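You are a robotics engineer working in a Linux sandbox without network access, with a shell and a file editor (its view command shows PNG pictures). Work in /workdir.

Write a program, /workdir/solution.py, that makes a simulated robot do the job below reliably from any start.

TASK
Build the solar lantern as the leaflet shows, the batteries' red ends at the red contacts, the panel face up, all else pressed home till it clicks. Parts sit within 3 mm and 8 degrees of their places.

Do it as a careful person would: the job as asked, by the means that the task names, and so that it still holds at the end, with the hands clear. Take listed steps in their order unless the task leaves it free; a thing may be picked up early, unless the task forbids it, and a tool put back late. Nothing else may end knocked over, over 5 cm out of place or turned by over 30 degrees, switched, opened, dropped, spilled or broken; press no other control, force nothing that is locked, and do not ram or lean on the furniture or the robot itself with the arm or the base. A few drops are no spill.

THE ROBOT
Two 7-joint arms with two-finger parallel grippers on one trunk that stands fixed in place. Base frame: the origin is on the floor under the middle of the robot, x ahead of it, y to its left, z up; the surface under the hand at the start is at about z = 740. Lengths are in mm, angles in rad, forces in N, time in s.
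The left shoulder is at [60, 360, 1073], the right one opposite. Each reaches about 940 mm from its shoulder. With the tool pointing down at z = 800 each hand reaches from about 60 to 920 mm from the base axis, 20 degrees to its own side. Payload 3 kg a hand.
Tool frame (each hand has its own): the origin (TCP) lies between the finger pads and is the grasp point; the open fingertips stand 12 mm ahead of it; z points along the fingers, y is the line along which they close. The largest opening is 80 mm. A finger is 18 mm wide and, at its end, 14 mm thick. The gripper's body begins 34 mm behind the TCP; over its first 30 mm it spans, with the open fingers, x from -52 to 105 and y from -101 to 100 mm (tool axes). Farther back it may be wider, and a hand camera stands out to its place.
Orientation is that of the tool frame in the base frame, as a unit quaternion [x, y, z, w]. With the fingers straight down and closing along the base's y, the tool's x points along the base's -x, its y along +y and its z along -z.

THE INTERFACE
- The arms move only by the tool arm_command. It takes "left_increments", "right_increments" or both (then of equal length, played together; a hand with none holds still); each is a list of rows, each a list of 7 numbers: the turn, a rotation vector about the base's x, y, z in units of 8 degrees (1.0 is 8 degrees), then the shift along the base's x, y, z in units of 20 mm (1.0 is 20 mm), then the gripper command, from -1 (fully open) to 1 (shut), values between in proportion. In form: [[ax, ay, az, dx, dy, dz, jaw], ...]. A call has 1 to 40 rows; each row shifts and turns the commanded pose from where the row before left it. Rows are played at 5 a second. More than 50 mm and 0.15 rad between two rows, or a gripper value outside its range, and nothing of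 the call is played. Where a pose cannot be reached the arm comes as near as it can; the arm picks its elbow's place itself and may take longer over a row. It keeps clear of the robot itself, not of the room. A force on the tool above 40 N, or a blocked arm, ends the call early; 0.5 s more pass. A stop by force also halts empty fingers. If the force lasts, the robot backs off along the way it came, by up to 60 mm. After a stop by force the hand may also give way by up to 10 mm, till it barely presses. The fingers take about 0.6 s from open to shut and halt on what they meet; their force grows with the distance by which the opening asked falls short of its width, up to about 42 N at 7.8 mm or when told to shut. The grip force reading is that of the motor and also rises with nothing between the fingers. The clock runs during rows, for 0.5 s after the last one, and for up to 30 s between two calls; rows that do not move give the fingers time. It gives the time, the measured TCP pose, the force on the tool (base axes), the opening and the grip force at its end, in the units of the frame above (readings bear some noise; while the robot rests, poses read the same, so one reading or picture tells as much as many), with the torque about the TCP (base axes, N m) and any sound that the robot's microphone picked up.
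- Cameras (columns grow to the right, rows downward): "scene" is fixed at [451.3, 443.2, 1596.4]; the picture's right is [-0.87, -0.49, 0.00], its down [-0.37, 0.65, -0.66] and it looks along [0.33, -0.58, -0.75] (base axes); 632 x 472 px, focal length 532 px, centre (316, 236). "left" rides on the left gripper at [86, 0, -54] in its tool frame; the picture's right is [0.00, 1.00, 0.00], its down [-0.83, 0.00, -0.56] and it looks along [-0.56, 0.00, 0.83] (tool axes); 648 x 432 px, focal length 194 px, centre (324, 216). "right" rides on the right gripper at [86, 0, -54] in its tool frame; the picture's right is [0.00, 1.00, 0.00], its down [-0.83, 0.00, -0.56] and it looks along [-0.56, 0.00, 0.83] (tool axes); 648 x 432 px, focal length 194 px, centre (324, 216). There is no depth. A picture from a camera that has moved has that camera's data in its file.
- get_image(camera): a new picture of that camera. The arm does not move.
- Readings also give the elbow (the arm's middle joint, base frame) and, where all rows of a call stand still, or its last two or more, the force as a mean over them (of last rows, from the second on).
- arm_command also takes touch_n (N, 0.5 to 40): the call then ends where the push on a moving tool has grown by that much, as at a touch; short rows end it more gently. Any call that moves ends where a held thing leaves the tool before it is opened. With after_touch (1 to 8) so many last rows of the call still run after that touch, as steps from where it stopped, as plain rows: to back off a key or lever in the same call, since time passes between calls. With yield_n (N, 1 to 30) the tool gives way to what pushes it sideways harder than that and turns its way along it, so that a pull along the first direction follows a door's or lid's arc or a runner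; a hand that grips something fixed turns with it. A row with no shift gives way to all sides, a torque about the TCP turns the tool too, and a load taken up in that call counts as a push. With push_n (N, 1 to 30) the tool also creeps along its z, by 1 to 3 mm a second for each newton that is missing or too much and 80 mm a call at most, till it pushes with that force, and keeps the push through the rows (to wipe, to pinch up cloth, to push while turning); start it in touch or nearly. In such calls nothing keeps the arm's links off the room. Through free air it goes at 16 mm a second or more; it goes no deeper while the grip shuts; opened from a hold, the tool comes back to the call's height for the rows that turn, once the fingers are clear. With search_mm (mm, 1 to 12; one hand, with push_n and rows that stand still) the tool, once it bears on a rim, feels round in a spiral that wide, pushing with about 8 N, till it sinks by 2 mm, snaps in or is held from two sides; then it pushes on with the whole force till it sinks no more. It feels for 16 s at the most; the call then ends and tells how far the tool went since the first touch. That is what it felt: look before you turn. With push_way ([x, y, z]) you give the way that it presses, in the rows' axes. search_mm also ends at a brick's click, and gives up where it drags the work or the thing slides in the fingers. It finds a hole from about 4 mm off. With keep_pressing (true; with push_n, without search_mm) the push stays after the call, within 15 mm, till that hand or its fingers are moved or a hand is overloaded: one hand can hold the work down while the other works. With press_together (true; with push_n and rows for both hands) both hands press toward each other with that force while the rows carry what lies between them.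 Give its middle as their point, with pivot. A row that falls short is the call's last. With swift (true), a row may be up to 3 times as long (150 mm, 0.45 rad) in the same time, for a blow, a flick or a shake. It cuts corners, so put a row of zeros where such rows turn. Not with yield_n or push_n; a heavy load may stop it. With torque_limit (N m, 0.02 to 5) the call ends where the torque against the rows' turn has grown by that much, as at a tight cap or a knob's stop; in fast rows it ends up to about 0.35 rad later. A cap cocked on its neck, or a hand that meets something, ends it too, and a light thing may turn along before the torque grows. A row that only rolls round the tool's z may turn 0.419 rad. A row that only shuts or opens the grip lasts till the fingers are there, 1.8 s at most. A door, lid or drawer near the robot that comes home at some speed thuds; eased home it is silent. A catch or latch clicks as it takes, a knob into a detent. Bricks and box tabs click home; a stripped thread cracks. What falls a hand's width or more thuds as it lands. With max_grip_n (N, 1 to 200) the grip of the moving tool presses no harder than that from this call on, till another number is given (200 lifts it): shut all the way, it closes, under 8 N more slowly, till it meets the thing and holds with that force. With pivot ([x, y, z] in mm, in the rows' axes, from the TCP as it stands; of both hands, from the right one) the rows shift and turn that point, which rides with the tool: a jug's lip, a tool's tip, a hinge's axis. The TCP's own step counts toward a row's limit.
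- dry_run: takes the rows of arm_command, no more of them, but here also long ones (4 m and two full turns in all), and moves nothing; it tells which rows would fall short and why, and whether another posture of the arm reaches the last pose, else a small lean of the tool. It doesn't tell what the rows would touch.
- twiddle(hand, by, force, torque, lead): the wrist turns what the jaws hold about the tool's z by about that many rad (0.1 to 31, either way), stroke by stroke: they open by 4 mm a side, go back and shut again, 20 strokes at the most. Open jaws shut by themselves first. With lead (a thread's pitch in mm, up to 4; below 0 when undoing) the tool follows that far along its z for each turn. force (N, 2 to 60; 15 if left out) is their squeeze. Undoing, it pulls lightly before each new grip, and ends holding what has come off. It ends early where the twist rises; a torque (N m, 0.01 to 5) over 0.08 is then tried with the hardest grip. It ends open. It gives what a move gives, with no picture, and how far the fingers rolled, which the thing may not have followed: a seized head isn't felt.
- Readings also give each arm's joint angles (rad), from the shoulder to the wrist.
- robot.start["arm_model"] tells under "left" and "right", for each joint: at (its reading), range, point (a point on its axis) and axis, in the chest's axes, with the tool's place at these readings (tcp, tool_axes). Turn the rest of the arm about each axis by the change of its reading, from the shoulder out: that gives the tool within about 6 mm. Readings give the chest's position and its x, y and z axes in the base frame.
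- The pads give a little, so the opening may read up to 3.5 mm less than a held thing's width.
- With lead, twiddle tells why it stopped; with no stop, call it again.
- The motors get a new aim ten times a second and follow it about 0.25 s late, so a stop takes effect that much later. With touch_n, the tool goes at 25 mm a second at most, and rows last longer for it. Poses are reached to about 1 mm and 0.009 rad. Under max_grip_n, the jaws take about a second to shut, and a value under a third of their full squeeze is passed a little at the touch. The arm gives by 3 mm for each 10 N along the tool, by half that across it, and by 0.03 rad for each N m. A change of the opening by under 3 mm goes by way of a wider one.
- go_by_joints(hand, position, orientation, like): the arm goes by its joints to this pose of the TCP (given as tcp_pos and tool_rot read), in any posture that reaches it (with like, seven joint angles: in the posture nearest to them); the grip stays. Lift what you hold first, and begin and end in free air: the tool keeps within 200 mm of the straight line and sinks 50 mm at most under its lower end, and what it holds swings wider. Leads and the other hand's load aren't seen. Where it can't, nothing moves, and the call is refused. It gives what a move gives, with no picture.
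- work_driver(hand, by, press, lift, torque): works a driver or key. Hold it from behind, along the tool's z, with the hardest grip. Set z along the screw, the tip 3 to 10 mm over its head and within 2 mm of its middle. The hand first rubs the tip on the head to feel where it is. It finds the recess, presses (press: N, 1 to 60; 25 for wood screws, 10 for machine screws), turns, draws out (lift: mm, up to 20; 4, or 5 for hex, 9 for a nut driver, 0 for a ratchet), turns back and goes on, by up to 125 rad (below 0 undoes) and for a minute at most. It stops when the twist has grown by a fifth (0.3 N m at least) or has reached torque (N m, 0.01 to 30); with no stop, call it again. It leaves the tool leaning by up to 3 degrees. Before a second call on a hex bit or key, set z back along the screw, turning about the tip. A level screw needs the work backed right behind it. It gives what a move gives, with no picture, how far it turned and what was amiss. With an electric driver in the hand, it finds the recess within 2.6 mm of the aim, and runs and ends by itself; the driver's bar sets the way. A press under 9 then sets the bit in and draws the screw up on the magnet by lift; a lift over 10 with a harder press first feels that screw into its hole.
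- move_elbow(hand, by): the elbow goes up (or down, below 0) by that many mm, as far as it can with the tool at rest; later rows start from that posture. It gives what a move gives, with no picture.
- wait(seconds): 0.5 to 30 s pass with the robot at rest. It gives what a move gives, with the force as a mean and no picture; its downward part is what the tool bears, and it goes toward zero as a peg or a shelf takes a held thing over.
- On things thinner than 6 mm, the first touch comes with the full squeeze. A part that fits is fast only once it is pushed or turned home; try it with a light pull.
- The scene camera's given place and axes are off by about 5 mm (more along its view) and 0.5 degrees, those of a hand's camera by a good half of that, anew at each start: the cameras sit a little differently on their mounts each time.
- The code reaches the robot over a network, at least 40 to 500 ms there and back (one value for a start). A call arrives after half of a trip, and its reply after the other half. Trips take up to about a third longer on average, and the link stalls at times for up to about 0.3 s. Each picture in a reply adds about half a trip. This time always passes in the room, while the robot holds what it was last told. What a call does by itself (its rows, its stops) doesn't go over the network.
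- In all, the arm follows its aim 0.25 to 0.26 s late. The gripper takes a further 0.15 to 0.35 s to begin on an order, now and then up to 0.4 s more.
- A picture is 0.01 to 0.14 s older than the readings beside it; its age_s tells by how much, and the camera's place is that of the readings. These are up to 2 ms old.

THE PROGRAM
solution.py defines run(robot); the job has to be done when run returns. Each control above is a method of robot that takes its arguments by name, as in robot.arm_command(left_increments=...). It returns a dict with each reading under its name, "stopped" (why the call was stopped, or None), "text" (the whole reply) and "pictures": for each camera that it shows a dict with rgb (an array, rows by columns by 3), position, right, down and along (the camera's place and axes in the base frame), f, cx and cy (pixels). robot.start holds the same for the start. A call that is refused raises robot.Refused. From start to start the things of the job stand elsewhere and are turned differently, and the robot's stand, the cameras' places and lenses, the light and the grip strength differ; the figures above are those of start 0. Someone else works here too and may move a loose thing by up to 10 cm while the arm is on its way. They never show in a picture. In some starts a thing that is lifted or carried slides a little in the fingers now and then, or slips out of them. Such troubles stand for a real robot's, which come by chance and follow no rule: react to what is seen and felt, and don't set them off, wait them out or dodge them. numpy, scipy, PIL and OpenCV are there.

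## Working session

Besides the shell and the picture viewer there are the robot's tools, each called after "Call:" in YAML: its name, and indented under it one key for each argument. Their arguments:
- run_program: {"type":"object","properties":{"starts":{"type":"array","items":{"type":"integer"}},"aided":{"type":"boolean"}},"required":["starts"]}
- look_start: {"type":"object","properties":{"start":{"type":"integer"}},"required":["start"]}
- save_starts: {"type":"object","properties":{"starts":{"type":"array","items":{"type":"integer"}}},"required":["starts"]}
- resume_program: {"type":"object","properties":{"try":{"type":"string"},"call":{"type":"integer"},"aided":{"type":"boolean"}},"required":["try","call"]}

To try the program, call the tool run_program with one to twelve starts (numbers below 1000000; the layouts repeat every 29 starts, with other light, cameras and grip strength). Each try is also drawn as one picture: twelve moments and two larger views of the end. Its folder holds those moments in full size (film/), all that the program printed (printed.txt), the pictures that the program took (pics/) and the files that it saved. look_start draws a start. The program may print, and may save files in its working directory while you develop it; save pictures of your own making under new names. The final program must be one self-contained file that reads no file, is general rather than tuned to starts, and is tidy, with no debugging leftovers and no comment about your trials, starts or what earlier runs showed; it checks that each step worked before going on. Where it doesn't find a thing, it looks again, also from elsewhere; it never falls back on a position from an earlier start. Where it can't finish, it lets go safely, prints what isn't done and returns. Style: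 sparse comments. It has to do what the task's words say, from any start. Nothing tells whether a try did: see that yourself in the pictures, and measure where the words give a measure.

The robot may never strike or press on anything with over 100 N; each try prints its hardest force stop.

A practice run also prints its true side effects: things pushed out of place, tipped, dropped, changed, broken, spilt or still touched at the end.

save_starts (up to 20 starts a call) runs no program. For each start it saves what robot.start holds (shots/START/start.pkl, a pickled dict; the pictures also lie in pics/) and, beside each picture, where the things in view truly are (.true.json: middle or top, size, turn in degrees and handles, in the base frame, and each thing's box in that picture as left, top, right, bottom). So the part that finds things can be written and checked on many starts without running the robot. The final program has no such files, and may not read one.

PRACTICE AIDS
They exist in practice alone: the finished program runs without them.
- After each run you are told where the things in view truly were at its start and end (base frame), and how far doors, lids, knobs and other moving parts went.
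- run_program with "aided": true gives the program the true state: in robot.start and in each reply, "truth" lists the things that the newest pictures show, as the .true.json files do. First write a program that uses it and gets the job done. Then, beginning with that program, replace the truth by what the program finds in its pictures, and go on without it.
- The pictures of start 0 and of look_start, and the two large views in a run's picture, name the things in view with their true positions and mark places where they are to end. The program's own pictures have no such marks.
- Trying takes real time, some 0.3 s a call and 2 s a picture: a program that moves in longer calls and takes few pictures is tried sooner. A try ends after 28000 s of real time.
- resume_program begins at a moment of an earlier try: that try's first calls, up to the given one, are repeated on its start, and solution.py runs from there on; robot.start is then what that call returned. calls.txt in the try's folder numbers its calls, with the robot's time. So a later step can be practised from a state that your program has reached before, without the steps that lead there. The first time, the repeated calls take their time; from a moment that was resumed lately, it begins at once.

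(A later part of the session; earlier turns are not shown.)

```bash
cd /workdir && cat src/a_geom.py src/b_shapes.py src/d_arm.py
```

```text
"""Builds the solar lantern: batteries, lamp, shade, posts, roof, panel, frame.

Parts are found by fitting box-and-rod models to the hand cameras' pictures.
Lengths are in mm, angles in degrees, poses are 4 x 4 matrices in the base frame.
"""
import itertools

import cv2
import numpy as np
from scipy.spatial.transform import Rotation

TABLE = 740.0
UP = np.array([0.0, 0.0, 1.0])
HANDS = ('left', 'right')
WOOD, GREEN, GOLD, RED, BLUE, PALE, DARK, ANY = range(8)


class Trouble(Exception):
    """A step did not work."""


# ---------------------------------------------------------------- geometry

def pose(p=(0, 0, 0), turn=(0, 0, 0)):
    T = np.eye(4)
    T[:3, :3] = Rotation.from_rotvec(np.radians(turn)).as_matrix()
    T[:3, 3] = p
    return T


def spin(yaw):
    return pose(turn=(0, 0, yaw))


def inv(T):
    return np.linalg.inv(T)


def apply(T, points):
    return np.asarray(points, float) @ T[:3, :3].T + T[:3, 3]


def shifted(T, d):
    return pose(d) @ T


def raised(T, dz):
    return shifted(T, dz * UP)


def turned(T, turn, about):
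    return pose(about, turn) @ pose(-np.asarray(about)) @ T


def unit(v):
    return v / np.maximum(np.sqrt((v * v).sum(-1, keepdims=True)), 1e-9)


def turn_between(A, B):
    return np.degrees(Rotation.from_matrix(B[:3, :3] @ A[:3, :3].T).as_rotvec())


def distance(A, B):
    return np.linalg.norm(A[:3, 3] - B[:3, 3])


def wrap(angle):
    return (angle + 180) % 360 - 180


DOWN = pose(turn=(0, 180, 0))


class Solids:
    """Boxes and rods (round about their own z), each with a pose, half sizes and a colour."""

    def __init__(self, T, half, rod, colour):
        self.T, self.half, self.rod, self.colour = T, half, rod, colour

    def __add__(self, other):
        return Solids(*(np.concatenate(pair) for pair in zip(vars(self).values(), vars(other).values())))

    def __getitem__(self, keep):
        return Solids(*(a[keep] for a in vars(self).values()))

    def moved(self, T):
        return Solids(T @ self.T, self.half, self.rod, self.colour)

    def grown(self, d):
        return Solids(self.T, self.half + d, self.rod, self.colour)

    def lowest(self):
        upright = np.abs(self.T[:, 2, :3]) * self.half
        across = np.where(self.rod, np.hypot(upright[:, 0], upright[:, 1]), upright[:, 0] + upright[:, 1])
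        return (self.T[:, 2, 3] - across - upright[:, 2]).min()

    def highest(self):
        return -self.moved(DOWN).lowest()

    def corners(self):
        signs = np.array(list(itertools.product((1, -1), repeat=3)))
        offsets = (signs * self.half[:, None]) @ self.T[:, :3, :3].transpose(0, 2, 1)
        return (self.T[:, None, :3, 3] + offsets).reshape(-1, 3)

    def cast(self, eye, points):
        """First hit of each ray (1 is at its point, inf is none) and the colour there."""
        rays, to = points - eye, self.T[:, :3, 3] - eye
        ways = unit(rays)
        middle = unit(ways.sum(0))
        cone = np.arccos(np.clip((ways @ middle).min(initial=1), -1, 1))
        size = np.linalg.norm(self.half, axis=1) / np.linalg.norm(to, axis=1)
        s = self[(size >= 1) | (np.arccos(np.clip(unit(to) @ middle, -1, 1)) < cone + np.arcsin(np.minimum(size, 1)))]
        if not len(s.T) or not len(points):
            return np.full(len(points), np.inf), np.full(len(points), WOOD)
        axes = s.T[:, :3, :3].transpose(2, 0, 1)
        o = (axes * (eye - s.T[:, :3, 3])).sum(2)[..., None]
        d = (axes.reshape(-1, 3) @ rays.T).reshape(3, len(s.T), -1) + 1e-12
        centre, spread = -o / d, s.half.T[..., None] / np.abs(d)
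        near, far = (centre - spread).max(0), (centre + spread).min(0)
        r = s.rod
        if r.any():
            o, d = o[:2, r], d[:2, r]
            A, B = (d * d).sum(0), (o * d).sum(0)
            square = B * B - A * ((o * o).sum(0) - s.half[r, :1] ** 2)
            root = np.sqrt(np.maximum(square, 0))
            near[r] = np.maximum(near[r], (-B - root) / A)
            far[r] = np.where(square > 0, np.minimum(far[r], (-B + root) / A), -1)
        t = np.where((near < far) & (near > 0), near, np.inf)
        first = t.min(0)
        return first, np.where(np.isfinite(first), s.colour[t.argmin(0)], WOOD)

    def gap(self, other, enough=40.0):
        """A lower bound of the distance to other solids, by separating axes."""
        d = other.T[None, :, :3, 3] - self.T[:, None, :3, 3]
        spans = [np.einsum('mij,mj->mi', np.abs(s.T[:, :3, :3]), s.half) for s in (self, other)]
        i, j = np.nonzero((np.abs(d) - spans[0][:, None] - spans[1][None]).max(2) < enough)
        if not len(i):
            return enough
        A, B = self.T[i, :3, :3], other.T[j, :3, :3]
        a, b = A.transpose(0, 2, 1), B.transpose(0, 2, 1)
        crossed = np.cross(a[:, :, None], b[:, None]).reshape(-1, 9, 3)
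        axes = unit(np.concatenate([a, b, crossed, d[i, j, None]], 1))
        apart = np.abs(axes @ d[i, j, :, None])[..., 0]
        for solids, k, R in ((self, i, A), (other, j, B)):
            e = np.abs(axes @ R) * solids.half[k, None]
            apart -= e[..., 2] + np.where(solids.rod[k, None], np.hypot(e[..., 0], e[..., 1]), e[..., 0] + e[..., 1])
        apart[np.linalg.norm(axes, axis=2) < 0.5] = -np.inf
        return min(enough, apart.max(1).min())


NOTHING = Solids(np.zeros((0, 4, 4)), np.zeros((0, 3)), np.zeros(0, bool), np.zeros(0, int))


def box(colour, x, y, z, rod=False):
    """A solid between limits; a single number stands for plus and minus that much."""
    lo, hi = np.array([sorted(v) if np.ndim(v) else (-v, v) for v in (x, y, z)], float).T
    return Solids(pose((lo + hi) / 2)[None], ((hi - lo) / 2)[None], np.array([rod]), np.array([colour]))


def rod(colour, radius, z, x=0, y=0):
    return box(colour, (x - radius, x + radius), (y - radius, y + radius), z, rod=True)


def join(solids):
    return sum(solids, NOTHING)


def fourfold(solids):
    return join(solids.moved(spin(a)) for a in (0, 90, 180, 270))


def walls(colour, inner, outer, z):
    return fourfold(box(colour, (inner, outer), outer, z))


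def gripper(width):
    fingers = join(box(DARK, 9, (s * width / 2, s * (width / 2 + 14)), (-6, 12))
                   + box(PALE, 10.5, (s * width / 2, s * (width / 2 + 27)), (-34, -6)) for s in (1, -1))
    return fingers + PALM


PALM = (box(PALE, 24, 102, (-50, -34)) + box(PALE, 33, 103, (-104, -50)) + box(DARK, (-52, -29), 35, (-82, -45))
        + box(DARK, (30, 106), 16, (-82, -46)) + rod(PALE, 58, (-270, -104)))


# ---------------------------------------------------------------- the parts

class Kind:
    """A sort of thing, with z up and 0 at its underside.

    key is its main colour and hint the colour it is searched by; it looks the same after a turn by period.
    """

    def __init__(self, name, solids, key, period, hint=None):
        self.name, self.solids, self.key, self.period, self.hint = name, solids, key, period, hint or key
        self.back, self.bites, self.press, self.gentle = solids, [], 0, False

    def at(self, T):
        return (self.back if T[2, 2] < -0.3 else self.solids).moved(T)

    def handled(self, width, bites, entry, wide=16, narrow=10, round_grip=False):
        """How it is held and put in.

        A bite is a height on the part, a depth in the pads, and perhaps a shift across them and another width.
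        entry is its way from first touch to home. The jaws are wider than it by wide to take it, by narrow to let go.
        """
        self.width, self.bites, self.entry = width, [bite + (0, width)[len(bite) - 2:] for bite in bites], entry
        self.wide, self.narrow, self.round_grip = wide, narrow, round_grip

    def latched(self, press, top, flank=None, gentle=False):
        """It clicks home under press at most; a gentle part clicks onto another part, not onto the foot.

        top and flank give the opening, x and z for pressing on it with the fingertips.
        """
        self.press, self.top, self.flank, self.gentle = press, top, flank, gentle


SIGNS = list(itertools.product((1, -1), (1, -1)))
ON_SIDE = pose(turn=(0, 90, 0))
OTHER_END = pose((0, 0, 118), (180, 0, 0))
EASEL = pose((0, 0, 2), (-30, 0, 0))

FOOT = Kind('foot', box(GREEN, 52, 52, (0, 16)) + box(DARK, 29.5, 29.5, (16, 18.7))
            + fourfold(rod(DARK, 4.2, (16, 16.1), 42, 42))
            + join(box(RED if a > 0 else PALE, (25.8 * a, 28 * a), (10 * b, 22 * b), (18.7, 33)) for a, b in SIGNS),
            GREEN, 360)
BATTERY = Kind('battery', (rod(DARK, 7, (-24.4, 9.6)) + rod(RED, 7, (9.6, 22.8))).moved(raised(ON_SIDE, 7)), RED, 360)
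LAMP = Kind('lamp unit', box(PALE, 33, 33, (0, 26.5)) + box(PALE, 23.8, 23.8, (26.5, 33)) + rod(PALE, 9, (33, 67)),
            PALE, 90)
SHADE = Kind('shade', walls(PALE, 24.6, 27, (0, 66)) + walls(GREEN, 24.6, 27, (66, 72)), PALE, 90, GREEN)
POST = Kind('post', rod(GOLD, 3.9, (1.5, 113.5)) + rod(GOLD, 2, (0, 117.5)), GOLD, 0)
ROOF = Kind('roof', box(GREEN, 52, 52, (7.5, 13)) + box(GREEN, 22.2, 22.2, (0.5, 22.5)) + fourfold(
    rod(ANY, 5, (13, 13.1), 42, 42) + box(GREEN, (14.8, 24.8), (22.8, 24.8), (13, 27))
    + box(GREEN, (22.8, 24.8), (14.8, 24.8), (13, 27))), GREEN, 90)
PANEL = Kind('solar panel', box(DARK, 22, 22, (0, 2.9)) + box(ANY, 22, 22, (2.9, 3))
             + box(BLUE, 20.5, 20.5, (3, 3.05)), BLUE, 180)
PANEL.back = box(GREEN, 22, 22, (0, 3))
FRAME = Kind('panel frame', walls(GOLD, 26, 29, (0, 14.5)) + walls(GOLD, 19.5, 29, (14.5, 17)), GOLD, 90)
REST = Kind('parts rest', box(PALE, 85, 40, (0, 6)) + box(DARK, (31, 59), 14, (6, 15))
            + join(box(DARK, (x + 6.5 * a, x + 8.5 * a), (16.5 * b, 21.5 * b), (6, 10))
                   for x in (-15, -60) for a, b in SIGNS), PALE, 360, BLUE)
HOLDER = Kind('post holder', box(PALE, 85, 25, (0, 25)), PALE, 180, GOLD)
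LEAFLET = Kind('leaflet', box(ANY, 210, (0, 4), (0, 305)).moved(EASEL), PALE, 360)

BATTERY.handled(14, [(7, 7), (7, 8.5), (7, 9.7), (7, 7, 13), (7, 7, -13), (7, 7, 5, 50), (7, 7, -5, 50)],
                entry=14, narrow=4)
LAMP.handled(18, [(56, 0), (60, 0), (56, 4), (61, 8.5), (13, 14, 0, 66), (13, 24, 0, 66)],
             entry=18, wide=20, round_grip=True)
SHADE.handled(54, [(58, 0), (63, 0), (12, 0)], entry=8)
POST.handled(8, [(98, 0), (104, 0), (104, 4), (98, 8.9), (106, 8.9), (78, 8.9), (59, 8.9), (30, 8.9), (8, 8.9)],
             entry=12, wide=14, narrow=8, round_grip=True)
ROOF.handled(44, [(19, 7), (19, 8.5), (3.5, 9, 0, 47)], entry=9)
PANEL.handled(44, [(1.5, 9.8), (1.5, 11.3)], entry=5, narrow=8)
FRAME.handled(58, [(11, 5), (11, 8), (6, 5)], entry=15, wide=14)

BATTERY.latched(12, top=(0, -7, 14))
LAMP.latched(15, top=(0, 0, 67), flank=(0, 30, 29))
SHADE.latched(12, top=(40, 0, 72), flank=(0, 27, 28), gentle=True)
POST.latched(10, top=(0, 0, 118))
ROOF.latched(12, top=(68, 0, 13), gentle=True)
FRAME.latched(12, top=(38, 0, 17), gentle=True)

STEPS = [(BATTERY, pose((0, 15, 20))), (BATTERY, pose((0, -15, 20))),
         (LAMP, pose((0, 0, 16))), (SHADE, pose((0, 0, 42))),
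         *[(POST, pose((42 * a, 42 * b, 4))) for a, b in SIGNS],
         (ROOF, pose((0, 0, 107.5))), (PANEL, pose((0, 0, 130.3))), (FRAME, pose((0, 0, 120.5)))]
LOADS = {REST: [(BATTERY, pose((x, 0, 6), (0, 0, 90))) for x in (-15, -60)] + [(PANEL, pose((45, 0, 15)))],
         HOLDER: [(POST, pose((x, 0, 5))) for x in (-60, -20, 20, 60)]}


class Thing:
    """A thing in the room. What it carries moves with it."""

    def __init__(self, kind, T):
        self.kind, self.T, self.load, self.carrier = kind, T, [], None
        self.clicked = self.faint = False

    def family(self):
        return [self] + self.load

    def solids(self, T=None):
        change = np.eye(4) if T is None else T @ inv(self.T)
        return join(t.kind.at(change @ t.T) for t in self.family())

    def middle(self):
        return self.kind.solids.moved(self.T).T[:, :3, 3].mean(0)

    def misfit(self, T):
        """How far its farthest corner is from where it would be in the pose T."""
        corners = self.kind.solids.corners()
        return np.linalg.norm(apply(self.T, corners) - apply(T, corners), axis=1).max()

    def put(self, T):
        change = T @ inv(self.T)
        for t in self.family():
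            t.T = change @ t.T

    def ride(self, carrier):
        if self.carrier:
            self.carrier.load.remove(self)
        self.carrier = carrier
        if carrier:
            carrier.load.append(self)


# ---------------------------------------------------------------- the arms

SHOULDER = {'left': np.array([60.0, 360, 1073]), 'right': np.array([60.0, -360, 1073])}
MID_TWIST = {'left': -45, 'right': 45}
PARK = {'left': (430, 420, 1010), 'right': (430, -480, 1010)}
ELBOW_UP = [0, -0.45, 0, 2.7, 0, 0.9, 0]


def tool(p, yaw=0, lean=0):
    return pose(p, yaw * UP) @ pose(turn=(0, -lean, 0)) @ DOWN


def tilt(T):
    return np.degrees(np.arccos(np.clip(-T[..., 2, 2], -1, 1)))


def heading(T):
    return np.degrees(np.arctan2(-T[..., 1, 0] - T[..., 0, 1], T[..., 1, 1] - T[..., 0, 0]))


def twist(hand, T):
    """The way from the shoulder to the tool, and the wrist's turn from the middle of its range."""
    out = T[..., :3, 3] - SHOULDER[hand]
    middle = np.degrees(np.arctan2(out[..., 1], out[..., 0])) + MID_TWIST[hand]
    return middle, wrap(heading(T) - middle)


def stretch(hand, T):
    """The distance from the shoulder to the wrist."""
    z = T[..., :3, 2]
    v = T[..., :3, 3] - 207 * z - SHOULDER[hand]
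    along = (v * z).sum(-1)
    return np.hypot(along, np.linalg.norm(v - along[..., None] * z, axis=-1) - 88)


def strain(hand, T):
    """A cost of holding the tool so; inf where the arm cannot."""
    lean, reach, turn = tilt(T), stretch(hand, T), np.abs(twist(hand, T)[1])
    outward = (T[..., :2, 2] * unit((T[..., :3, 3] - SHOULDER[hand])[..., :2])).sum(-1) > 0.25
    cost = (lean / 20) ** 2 + lean / 30 + 3 * ramp(reach, 665, 712) ** 2 + 2 * ramp(turn, 100, 150) ** 2
    cost = cost + 3 * ramp(-reach, -380, -300) ** 2
    return np.where((lean < np.where(outward, 92, 56)) & (reach > 300) & (reach < 712) & (turn < 150), cost, np.inf)


def forearm(T, elbow):
    """Roughly the room that an arm takes between its wrist and its elbow."""
    wrist = apply(T, (0, 0, -207))
    return join(box(PALE, 55, 55, 55).moved(pose(wrist + k * (elbow - wrist))) for k in (0, 0.2, 0.4, 0.6))


def between(hand, A, B, step, ease=False):
    """Poses from A to B along a line, with the wrist going the way round that it can."""
    a, b = sum(twist(hand, A)), sum(twist(hand, B))
    if abs(wrap(b - a)) < 20:
        b = a + wrap(b - a)
    start = spin(-a) @ A
    swing = turn_between(start, spin(-b) @ B)
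    size = max(distance(A, B) / step, (abs(b - a) + np.linalg.norm(swing)) / 7.4)
    s = np.linspace(0, 1, int(np.ceil(size * (1.55 if ease else 1) + 1e-6)) + 1)[1:]
    poses = []
    for k in (s * s * (3 - 2 * s) if ease else s):
        poses.append(spin(a + k * (b - a)) @ pose(turn=k * swing) @ start)
        poses[-1][:3, 3] = A[:3, 3] + k * (B[:3, 3] - A[:3, 3])
    return poses


class Link:
    """The robot, its newest readings, and how often a joint was heard to snap shut or pop open."""

    def __init__(self, robot):
        self.robot, self.state, self.snaps, self.pops = robot, dict(robot.start), 0, 0

    def call(self, control, **arguments):
        try:
            reply = getattr(self.robot, control)(**arguments)
        except self.robot.Refused as refusal:
            raise Trouble(f'{control} was refused: {refusal}') from refusal
        heard = str(reply.get('heard'))
        self.snaps += heard.count('snap') + heard.count('click')
        self.pops += heard.count('pop')
        if control != 'dry_run':
            self.state.update(reply)
        return reply


class Arm:
    def __init__(self, link, hand):
        self.link, self.hand, self.state = link, hand, link.state
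        self.camera, self.aim, self.doubt = Camera(), self.T, 1.0
        self.opening = min(80.0, self.width)
        self.held = self.grasp = self.bite = None

    @property
    def T(self):
        T = pose(self.state[self.hand + '_tcp_pos'])
        T[:3, :3] = Rotation.from_quat(self.state[self.hand + '_tool_rot']).as_matrix()
        return T

    @property
    def width(self):
        return self.state[self.hand + '_grip_width']

    def solids(self):
        return gripper(self.width).moved(self.T)

    def rows(self, poses):
        steps = [np.r_[turn_between(A, B) / 8, (B - A)[:3, 3] / 20, 1 - self.opening / 40]
                 for A, B in zip([self.aim] + poses, poses)]
        return {self.hand + '_increments': np.array(steps).tolist()}

    def play(self, poses, **options):
        """Goes through the poses; returns why it stopped early, if it did."""
        for i in range(0, len(poses), 40):
            reply = self.link.call('arm_command', **self.rows(poses[i:i + 40]), **options)
            self.aim = poses[i:i + 40][-1]
            if reply['stopped'] or 'push_n' in options:
                self.aim, self.doubt = self.T, 3.0
            if self.held:
                self.held.put(self.T @ inv(self.grasp))
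            if reply['stopped']:
                return reply['stopped']
        return None

    def route(self, goals, step, ease=True):
        return [T for A, B in zip([self.aim] + goals, goals) for T in between(self.hand, A, B, step, ease)]

    def reaches(self, goals, fault='fall short'):
        poses = self.route(goals, 90, ease=False)
        poses = poses[::-int(np.ceil(len(poses) / 40))][::-1]
        return fault not in self.link.call('dry_run', **self.rows(poses))['text']

    def move(self, *goals, step=42):
        """Moves through free air and comes to rest."""
        stopped = self.play(self.route(list(goals), step))
        self.check_grip()
        if stopped:
            raise Trouble(f'the {self.hand} arm was stopped: {stopped}')
        if distance(self.T, self.aim) > 2.5:
            self.play([self.aim] * 2)
            self.doubt += 3.0 * (distance(self.T, self.aim) > 2.5)
        # The arm comes to rest a little beside its aim, at random; the aim is known from the mean.
        gain = self.doubt / (self.doubt + 0.3)
        self.aim, self.doubt = shifted(self.aim, gain * (self.T - self.aim)[:3, 3]), self.doubt * (1 - gain) + 0.01
        if distance(self.T, goals[-1]) > 25:
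            raise Trouble(f'the {self.hand} arm fell short')

    def folded(self, limit=1.2):
        """Whether the elbow or the forearm has swung far round."""
        return np.abs(self.state[self.hand + '_joint angles'])[[2, 4]].max() > limit

    def unfold(self, T):
        """Goes by the joints to a pose in free air, with the elbow up."""
        self.link.call('go_by_joints', hand=self.hand, position=T[:3, 3].tolist(),
                       orientation=Rotation.from_matrix(T[:3, :3]).as_quat().tolist(), like=ELBOW_UP)
        self.aim, self.doubt = self.T, 3.0

    def feel(self, length, force, step, way=-UP):
        """Goes along the way by length, or till it touches; returns whether it did."""
        return bool(self.play(self.route([shifted(self.aim, length * way)], step, ease=False), touch_n=force))

    def coax(self, most, way=-UP):
        """Touches ever harder till a joint snaps: a steady push would pop the joints below it."""
        snaps = self.link.snaps
        for force in (2, 2, 2.5, 2.5, 3, 3, 3, 3.5, 3.5, 4, 4, 4.5, 5, 6, 7, 8):
            if force > most or self.link.snaps > snaps or not self.feel(8, force, 0.5, way):
                break

    def push(self, force, rows):
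        self.play([self.aim] * rows, push_n=force, yield_n=2, push_way=[0, 0, -1])

    def jaws(self, opening, **options):
        self.opening = opening
        return self.play([self.aim], **options)

    def lost(self):
        return self.width < max(2, self.bite - 5)

    def check_grip(self):
        if self.held and self.lost():
            raise Trouble(f'the {self.held.kind.name} slipped out')
```

```bash
cd /workdir && cat src/e_plan.py && sed -n 1,250p src/f_job.py
```

```text
# ---------------------------------------------------------------- planning

HOVER = 70


def grips(kind):
    """Tool poses in a part's own frame from all round, with a cost and the part's width for each."""
    def turns(width):
        if kind is BATTERY:
            return (0, 180) if width == kind.width else (90, 270)
        return range(0, 360, 15 if kind.round_grip and width == kind.width else 90)

    swings = np.array([tool((0, 0, 0), 0, lean) for lean in range(-180, 180, 5)])
    bites = [(spin(yaw) @ pose((x, 0, height)) @ swings @ pose((0, 0, -depth)),
              0.4 * i + 13 * (x != 0 or width != kind.width), width)
             for i, (height, depth, x, width) in enumerate(kind.bites) for yaw in turns(width)]
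    poses, costs, widths = zip(*bites)
    return np.concatenate(poses), np.repeat(costs, len(swings)), np.repeat(widths, len(swings))


def burden(hand, T):
    """The strain of a tool pose and of one well over it; inf where the hand would meet the table."""
    low = (T[..., 2, :3] @ PALM[:4].corners().T).min(-1) + T[..., 2, 3]
    return np.where(low > TABLE + 8, strain(hand, T) + strain(hand, raised(T, HOVER)) / 4, np.inf)


def alike(kind, T):
    """All poses in which a part looks as it does in T."""
    return [T @ spin(yaw) for yaw in range(0, 360, kind.period or 15)]


def backed(T, length):
    """The tool drawn back upwards, along the faces of its pads."""
    return shifted(T, length * unit(UP - T[2, 1] * T[:3, 1]))


def crowding(T, opening, others, own):
    """A cost of going down to a tool pose; inf where the hand would touch something."""
    hand = gripper(opening)
    fingers, palm = (join(part.moved(backed(T, dz)) for dz in (0, 15, 35, HOVER)) for part in (hand[:4], hand[4:]))
    tips = min(fingers.gap(others + own, 8), fingers.lowest() - TABLE)
    rest = min(palm.gap(others, 25), palm.gap(own, 25) + 3, palm.lowest() - TABLE - 3)
    if tips < 0.6 or rest < 5:
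        return np.inf
    return 1 / tips + 15 / rest


def taking(T, width, part, others):
    """The cost of taking a part at a tool pose, and the opening for it."""
    if gripper(width - 2)[:4].moved(T).gap(others, 1) < 0.3:
        return np.inf, 0
    return min((crowding(T, opening, others, part.solids()) + extra, opening)
               for opening, extra in ((min(80, width + part.kind.wide), 0), (width + 6, 2)))


class Plan:
    def __init__(self, cost, arm, part, grasp, width, opening, goal):
        self.cost, self.arm, self.part, self.grasp, self.goal = cost, arm, part, grasp, goal
        self.width, self.opening, self.origin = width, opening, part.T
        self.seat, self.passed = None, False


def hover(goal, others):
    """How high over its goal a part is clear of all that stands round it."""
    near = others[np.linalg.norm(others.T[:, :2, 3] - goal[:2, 3], axis=1) < 130]
    return max(50, near.highest() + 24 - goal[2, 3]) if len(near.T) else 50


def plans(arm, part, goals, others):
    """Ways for an arm to bring a part to one of the goals, the best first."""
    kind, hand, goals = part.kind, arm.hand, np.array(goals)
    grasps, costs, widths = grips(kind)
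    picks = part.T @ grasps
    costs = costs + burden(hand, picks) + 8 * np.abs(picks[:, 2, 1])
    keep = np.isfinite(costs) & (np.abs(picks[:, 2, 1]) < 0.75) & (picks[:, 2, 3] > TABLE + 5)
    grasps, picks, costs, widths = grasps[keep], picks[keep], costs[keep], widths[keep]
    places = goals[None] @ grasps[:, None]
    costs = (costs[:, None] + burden(hand, places) + strain(hand, raised(places, hover(goals[0], others))) / 100
             + np.abs(twist(hand, places)[1] - twist(hand, picks)[1][:, None]) / 300
             + (ramp(picks[:, 0, 0], 0, 1)[:, None] + ramp(places[..., 0, 0], 0, 1)) / 3)
    found, at_pick, at_place = [], {}, {}
    for i, j in zip(*np.unravel_index(np.argsort(costs, axis=None), costs.shape)):
        if np.isinf(costs[i, j]) or len(found) >= 4 and costs[i, j] + 1.4 > found[3].cost:
            break
        if i not in at_pick:
            at_pick[i] = taking(picks[i], widths[i], part, others)
        if np.isinf(at_pick[i][0]):
            continue
        spot = tuple(np.round(places[i, j], 2).ravel() + 0.0)
        if spot not in at_place:
            opening = widths[i] + (2 if kind is BATTERY else kind.narrow + 2)
            at_place[spot] = crowding(places[i, j], opening, others, part.solids(goals[j]))
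        cost = costs[i, j] + at_pick[i][0] + at_place[spot]
        if np.isfinite(cost):
            found.append(Plan(cost, arm, part, grasps[i], widths[i], at_pick[i][1], goals[j]))
            found.sort(key=lambda plan: plan.cost)
    return found[:4]


def thumbings(arms, part, others):
    """Arms, openings, poses and ways for pressing on a seated part from above or aslant; the best first."""
    rated, kind = [], part.kind
    styles, yaws = [(kind.top, range(-30, 31, 15), 0, -UP)], range(0, 360, 45) if kind is BATTERY else [0]
    if kind.flank:
        styles.append((kind.flank, (-50, -55, -60, -65), 9, unit(np.array([-1.0, 0, -1]))))
    for ((opening, x, z), leans, edge, way), G in itertools.product(styles, alike(kind, part.T)):
        hand = gripper(opening)
        for T in (G @ tool((x, 0, z), yaw, lean) @ pose((-edge, 0, -12)) for yaw in yaws for lean in leans):
            room = min(min(hand.moved(T @ pose((0, 0, -back))).gap(others, 12) for back in (2, 20, 40, HOVER)),
                       hand[4:].moved(T).gap(others + part.solids(), 12), hand.moved(T).lowest() - TABLE)
            for arm in arms if room > 0.3 else []:
                effort = distance(arm.T, T) / 100 + np.linalg.norm(turn_between(arm.T, T)) / 200
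                rated.append((strain(arm.hand, T) + 8 / room + effort, arm, opening, T, G[:3, :3] @ way))
    return [r[1:] for r in sorted(rated, key=lambda r: r[0]) if np.isfinite(r[0])]


def pulls(part, others):
    """Slides that take a part farther into the open and into easy reach; the best first."""
    tall = others[others.T[:, 2, 3] > TABLE + 35]

    def plight(pull):
        solids, end = part.solids(shifted(part.T, pull)), part.middle() + pull
        far = min(stretch(hand, tool(end)) for hand in HANDS)
        return max(0, far - 660) + max(0, 620 - end[0]) - solids.gap(tall, 110) - solids.gap(others, 25)

    rated, now = [], plight(np.zeros(3))
    for yaw, length in itertools.product(range(0, 360, 15), (35, 70, 110)):
        pull = length * spin(yaw)[:3, 0]
        gaps = [part.solids(shifted(part.T, k * pull)).gap(others, 3) for k in np.linspace(0, 1, length // 7 + 1)]
        if min(gaps) > min(gaps[0], 2) - 2 and plight(pull) < now - 8:
            rated.append((plight(pull), len(rated), pull))
    return [pull for _, _, pull in sorted(rated)]


def rakings(arms, part, others):
    """Yields arms, poses and pulls for raking a part out with shut fingertips, and whether from behind or on top."""
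    solids, hand = part.solids(), gripper(0)
    half = np.ptp(part.kind.solids.corners(), axis=0) / 2
    spots = [part.middle()] + [part.middle() + k * half[i] * part.T[:3, i] for k in (0.45, -0.45, 0.85, -0.85)
                               for i in range(3) if half[i] > 15 and abs(part.T[2, i]) < 0.5]
    floor = max(TABLE, solids.lowest()) + max(1, half.min() - 5)
    turns = [tool((0, 0, 0), yaw, lean) @ pose((0, 0, -12))
             for yaw in range(0, 360, 15) for lean in (0, 15, -15, 30, -30, 45)]
    turns = np.array([raised(T, -hand[:4].moved(T).lowest()) for T in turns])
    choices = itertools.product(enumerate(pulls(part, others)), enumerate(spots), (True, False))
    for (_, pull), (_, spot), behind in sorted(choices, key=lambda c: c[0][0] + 2 * c[1][0] - 8 * c[2]):
        tips = [np.r_[(spot - back * unit(pull))[:2], floor] for back in (20, 30, 42, 56, 72) * behind]
        tips = [tip for tip in tips if rod(DARK, 15, (0, 40)).moved(pose(tip)).gap(solids) > 0]
        if behind and not tips:
            continue
        poses = shifted(turns, tips[0] if behind else np.r_[spot[:2], floor])
        costs = np.array([strain(arm.hand, poses) + strain(arm.hand, shifted(poses, pull)) for arm in arms])
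        for i in np.argsort(costs.min(0))[:np.isfinite(costs.min(0)).sum()]:
            T = poses[i]
            path = T, shifted(T, pull / 2), shifted(T, pull), raised(T, 30), raised(T, HOVER)
            if all(PALM.moved(G).gap(others, 7) > 6 and hand[:4].moved(G).gap(others, 2) > 1 for G in path) and (
                    PALM.moved(T).lowest() > TABLE + 6 and PALM.moved(T).gap(solids) > 6):
                yield arms[costs[:, i].argmin()], T, pull, behind
                break


def detour(A, B):
    """A pose in easy reach between two others, where the wrist can turn while the tool hangs upright."""
    return tool((600, (A + B)[1, 3] / 2, max(A[2, 3], B[2, 3])), heading(max(A, B, key=tilt)))


def passage(arm, goal, others, floor=0):
    """The lowest clear way to a tool pose: up, across and down."""
    body = gripper(max(arm.width, arm.opening))
    if arm.held:
        body = body + arm.held.solids(inv(arm.grasp))
    start = arm.aim
    lifts = sorted(itertools.product((0, 25, 50, 80, 120, 170), repeat=2), key=lambda pair: 1.2 * pair[0] + pair[1])
    steep = max(tilt(start), tilt(goal)) > 60
    for roundabout, margin, (up, down) in itertools.product((steep, not steep), (22, 12, 4), lifts):
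        A, B = raised(start, max(up, floor - start[2, 3])), raised(goal, max(down, floor - goal[2, 3]))
        via = [detour(A, B)] if roundabout else []
        poses = [T for first, last in zip([A] + via, via + [B]) for T in between(arm.hand, first, last, 14)]
        if (stretch(arm.hand, np.array(poses)) < 716).all() and all(
                body.moved(T).gap(others, margin) >= margin and body.moved(T).lowest() > TABLE + margin for T in poses):
            return [A] * int(distance(A, start) > 0) + via + [B] * int(distance(B, goal) > 0) + [goal]
    return []


def viewpoints(hand, place, others):
    """A few poses from which a hand's camera sees a place from different sides."""
    rated, body = [], gripper(80)
    points = place + np.array([(x, y, 6) for x, y, _ in square(15, 15)])
    choices = itertools.product(range(-180, 180, 15), (0, 60, 120, 200), (890, 925, 970), (0, 20, 40))
    for yaw, away, height, lean in choices:
        T = tool(apply(pose((*place[:2], height), yaw * UP), (-away, 0, 0)), yaw, lean)
        camera = T @ MOUNT
        view = unit(place - camera[:3, 3])
        cost = strain(hand, T) / 6 + np.linalg.norm(place - camera[:3, 3]) / 100 + 3 * ramp(view[2], -0.65, -0.3)
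        if np.isfinite(cost) and view @ camera[:3, 2] > 0.85 and body.moved(T).gap(others, 45) >= 45:
            rated.append((cost + 4 * (others.cast(camera[:3, 3], points)[0] < 0.95).mean(), view, T))
    chosen = []
    while rated and len(chosen) < 4:
        chosen.append(min(rated, key=lambda r: r[0] + sum(3 * ramp(r[1] @ c[1], 0.5, 1) ** 2 for c in chosen)))
        rated = [r for r in rated if r[1] @ chosen[-1][1] < 0.97]
    return sorted((T for _, _, T in chosen), key=lambda T: twist(hand, T)[1])


def lookouts(hand, part, holder, width, drop, screens, others):
    """Poses from which a hand's camera sees a held part from the side, now and lower by drop; the best first."""
    low, body, rated = part.middle() - drop * UP, gripper(80), []
    points = outline(part.solids(), part.middle() + 300 * holder[:3, 1], 8)[0]
    grip = gripper(width).moved(holder)
    choices = itertools.product(range(-120, 121, 15), (160, 200, 250, 310), (865, 900, 945), (20, 40))
    for yaw, away, height, lean in choices:
        T = tool(apply(pose((*low[:2], height), yaw * UP), (-away, 0, 0)), yaw, lean)
        eye = apply(T, MOUNT[:3, 3])
        view = unit(low - eye)
        cost = (strain(hand, T) / 6 + np.linalg.norm(low - eye) / 100 + 4 * (1 - abs(view @ holder[:3, 1]))
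                + ramp(view[2], -0.15, 0))
        if np.isfinite(cost) and unit(part.middle() - eye) @ T[:3, 2] > 0.45 and body.moved(T).gap(others, 20) >= 20:
            hidden = [((screens + grip.moved(down)).cast(eye, apply(down, points))[0] < 0.99).mean()
                      for down in (np.eye(4), pose(-drop * UP))]
            rated.append((cost + 3 * sum(hidden), len(rated), T))
    spread = []
    for _, _, T in sorted(rated):
        if all(distance(T, other) > 55 for other in spread):
            spread.append(T)
    return spread


# ---------------------------------------------------------------- the job

STANDING = (ROOF, FOOT, FRAME, REST, SHADE, LAMP, HOLDER)
SURVEY = {'left': [(680, 80, 950), (660, -40, 970), (640, 170, 970)],
          'right': [(680, -230, 950), (660, -100, 970), (640, -330, 970)]}
LOOKOUTS = [('right', (660, -80, 960), 0), ('left', (680, 200, 960), 20), ('right', (680, -380, 960), -20),
            ('left', (720, 60, 960), -70), ('right', (720, -220, 960), 70), ('left', (560, 40, 1020), -10)]
MEETING = (570, 0, 980)
CRUISE = 925
SURE = 0.5


def lies(kind):
    """The ways in which a thing can lie on the table."""
    ways = [ON_SIDE] if kind is POST else [np.eye(4), ON_SIDE] if kind is SHADE else [np.eye(4)]
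    return [raised(T, TABLE - kind.solids.moved(T).lowest()) for T in ways]


def new_thing(kind):
    thing = Thing(kind, raised(np.eye(4), TABLE))
    for part, place in LOADS.get(kind, []):
        Thing(part, thing.T @ place).ride(thing)
    return thing


class Job:
    def __init__(self, robot):
        self.link = Link(robot)
        self.arms = [Arm(self.link, hand) for hand in HANDS]
        self.things, self.steps = [], list(STEPS)
        self.foot = self.plan = self.astray = None

    def others(self, *things):
        left_out = [t for thing in things if thing for t in thing.family()]
        return join(t.kind.at(t.T) for t in self.things if t not in left_out)

    def partner(self, arm):
        return self.arms[arm is self.arms[0]]

    def look(self, arm):
        reply = self.link.call('get_image', camera=arm.hand)
        robot = arm.solids()[:-2] + self.partner(arm).solids()
        return Picture(arm.camera, reply['pictures'][arm.hand], arm.T[:3, 3], robot)

    def travel(self, arm, goal, floor=0):
        way = passage(arm, goal, self.others(arm.held) + self.partner(arm).solids().grown(10), floor)
        if not way:
            raise Trouble(f'no clear way for the {arm.hand} arm')
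        arm.move(*way)

    def park(self, arm):
        goal = tool(PARK[arm.hand])
        if distance(arm.T, goal) > 30:
            way = passage(arm, goal, self.others(arm.held) + self.partner(arm).solids().grown(10), CRUISE)
            if not (way and arm.reaches(way)):
                way = [raised(arm.aim, max(0, 1030 - arm.aim[2, 3]))]
            arm.play(arm.route(way, 42))
        if distance(arm.T, goal) > 30 or arm.folded(0.6):
            arm.unfold(goal)

    # ---- finding things

    def calibrate(self, arm):
        """Corrects a hand's camera by things that it sees from several sides; returns those and the pictures."""
        self.park(self.partner(arm))
        arm.opening = 80
        for place in SURVEY[arm.hand]:
            views = []
            for yaw in (-70, -35, 0, 35, 70):
                arm.move(tool(place, yaw + MID_TWIST[arm.hand] / 4))
                views.append(self.look(arm))
            views = [views[i] for i in (2, 1, 3, 0, 4)]
            self.things = [find_leaflet(views)]
            for thing in map(new_thing, STANDING):
                if hunt(thing, [thing.T], views[:1], self.others()) > 0.6:
                    self.things += thing.family()
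            marks = [t for t in self.things[1:] if not t.carrier and np.linalg.norm(t.T[:3, 3] - views[0].eye) < 420]
            if len(marks) >= 2:
                for n in range(2, 6):
                    fit(marks, views[:n], self.others(*marks), camera=arm.camera)
                return marks, views
        raise Trouble(f'too little in view of the {arm.hand} camera')

    def survey(self):
        """Finds all things on the table."""
        pictures, found = [], {}
        for arm in self.arms:
            marks, views = self.calibrate(arm)
            pictures += views
            found.update((t.kind, t) for t in marks)
        self.things = [find_leaflet(pictures)] + [t for thing in found.values() for t in thing.family()]
        for thing in [new_thing(kind) for kind in STANDING if kind not in found]:
            self.things += thing.family()
            self.search(thing, pictures[::2])
        self.foot = next(t for t in self.things if t.kind is FOOT)
        # The nearest post comes last: its seat is the easiest to fill with a post that has fallen.
        posts = sorted((step for step in STEPS if step[0] is POST), key=lambda step: -(self.foot.T @ step[1])[0, 3])
        self.steps = [posts.pop(0) if step[0] is POST else step for step in STEPS]

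    def look_round(self):
        """Yields pictures of the table from many places."""
        for hand, place, yaw in LOOKOUTS:
            arm = self.arms[HANDS.index(hand)]
            if not self.partner(arm).held:
                self.park(self.partner(arm))
                self.travel(arm, tool(place, yaw), CRUISE)
                yield self.look(arm)

    def look_at(self, place):
        """Pictures of a place from several sides."""
        arm, pictures = self.arms[int(place[1] < -50)], []
        self.park(self.partner(arm))
        if arm.folded():
            self.park(arm)
        arm.opening = 80
        for T in viewpoints(arm.hand, place, self.others()):
            way = passage(arm, T, self.others().grown(15))
            if way and arm.reaches(way):
                arm.move(*way)
                pictures.append(self.look(arm))
        return pictures

    def search(self, thing, pictures):
        """Finds a thing that stands on the table, if need be from other places."""
        before, lie = thing.T, lies(thing.kind)[:1]
        for pic in itertools.chain(pictures[-1:], self.look_round()):
            pictures = [other for other in pictures[-5:] if other is not pic] + [pic]
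            if hunt(thing, lie, pictures, self.others(thing)) > SURE:
                return
            thing.put(before)
        raise Trouble(f'cannot find the {thing.kind.name}')

    def retrieve(self, part, guesses):
        """Finds a part that has gone astray, however it lies."""
        part.ride(None)
        others, centre, best = self.others(part), np.r_[part.middle()[:2], TABLE + 20], (SURE, None, None)
        part.put(shifted(part.T, centre - part.middle()))
        for wide in (False, True):
            pictures = list(self.look_round()) if wide else self.look_at(centre)
            for place in strays(part.kind, pictures, others) if pictures else []:
                close = pictures if not wide and np.linalg.norm(place - centre) < 45 else self.look_at(place)
                if len(close) < 2:
                    continue
                place = min(strays(part.kind, close, others) or [place], key=lambda p: np.linalg.norm(p - place))
                found = [(tumbled(part, place, guesses, close, others), part.T, close)]
                if hunt(part, lies(part.kind), close, others, reach=40):
                    found.append((sureness(part, close, others) + 0.06, part.T, close))
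                best = max([best] + found, key=lambda f: f[0])
                if best[0] > 0.65:
                    break
            if best[0] > 0.65 - 0.15 * wide and best[2]:
                part.put(best[1])
                if part.kind is PANEL:
                    read_lines(part, best[2])
                if part.kind is POST:
                    read_point(part, guesses, best[2])
                return
        raise Trouble(f'cannot find the {part.kind.name}')

    def follow(self, thing, pic, least):
        """Looks for a thing that has been moved a little way; returns whether it was found."""
        before = thing.T
        found = hunt(thing, [before], [pic], self.others(thing), reach=140) > least
        if found and thing.kind.period % 360 or found and any(t.kind is LAMP for t in thing.load):
            turns = [thing.T @ spin(yaw) for yaw in range(0, 360, thing.kind.period % 360 or 90)]
            thing.put(min(turns, key=lambda T: np.linalg.norm(turn_between(T, before))))
        if found and thing.kind is POST:
            read_point(thing, [shifted(before, thing.middle() - apply(before, 59 * UP))], [pic])
        if not found:
            thing.put(before)
        return found

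    def locate(self, thing, pic):
        """Measures a thing that should be in the picture."""
        before, middle = thing.T, thing.middle()
        if thing.carrier:
            self.locate(thing.carrier, pic)
            score, share = likeness(thing.solids(), thing.kind.key, [pic], self.others(thing))
            if score[0] > SURE or share < 0.2:
                return
        else:
            sure = settle(thing, [pic], self.others(thing))
            if sure > SURE:
                return
            thing.put(before)
            if thing.faint and sure > SURE / 3 or self.follow(thing, pic, SURE):
                return
        if thing.kind.bites:
            self.retrieve(thing, [before])
            thing.faint = np.linalg.norm(thing.middle() - middle) < 4
        else:
            self.search(thing, [pic])

    def review(self, pic, wanted=None):
        """Checks that things are still where they were; returns how far the most moved one went."""
        before, held = [t.T for t in self.things], [arm.held for arm in self.arms]
        for thing in self.things:
            if thing.carrier or thing.kind is LEAFLET or wanted in thing.family() or thing in held:
                continue
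            score, share = likeness(thing.solids(), thing.kind.key, [pic], self.others(thing))
            if share > 0.6 and score[0] < 0.5 and np.linalg.norm(thing.T[:3, 3] - pic.eye) < 450:
                self.follow(thing, pic, max(SURE, score[0] + 0.2))
        if wanted:
            self.locate(wanted, pic)
        return max(distance(t.T, T) for t, T in zip(self.things, before))

    # ---- choosing

    def loose(self):
        return [t for t in self.things if t.kind.bites and t.carrier is not self.foot]

    def ways(self, part, goals, without=None):
        others = self.others(part, without)
        found = [plan for arm in self.arms for plan in plans(arm, part, goals, others)]
        return sorted(found, key=lambda plan: plan.cost)

    def free_spots(self, part, near, yaw):
        """Poses on the table with room all round."""
        others, rated = self.others(part), []
        lie = spin(yaw) @ lies(part.kind)[0]
        middle = part.solids(lie).T[:, :3, 3].mean(0) * (1, 1, 0)
        for x, y in itertools.product(range(585, 800, 30), range(-420, 330, 30)):
            T = shifted(lie, (x, y, 0) - middle)
            room = part.solids(T).gap(others, 90)
            if room > 22:
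                rated.append((np.hypot(x - near[0], y - near[1]) - 3 * room, x, y, T))
        return [r[-1] for r in sorted(rated, key=lambda r: r[:3])]

    def relays(self, part, goals):
        """Ways to set a part down where it can be taken afresh, with the cost of both legs."""
        found, T = [], part.T
        for turn in (0, 45, -45):
            for spot in self.free_spots(part, (620, goals[0][1, 3]), heading(goals[0] @ DOWN) + turn)[:16:2]:
                first = self.ways(part, alike(part.kind, spot))[:1] if distance(spot, T) > 15 else []
                part.T = spot
                second = self.ways(part, goals)[:1] if first else []
                part.T = T
                if second:
                    first[0].cost += second[0].cost + 3
                    found += first
        return found

    def clearings(self, part, goals):
        """Ways to move a loose neighbour that is in the hand's way."""
        found = []
        for other in self.loose():
            if other.carrier or other is part or min(distance(other.T, part.T), distance(other.T, goals[0])) > 200:
                continue
```

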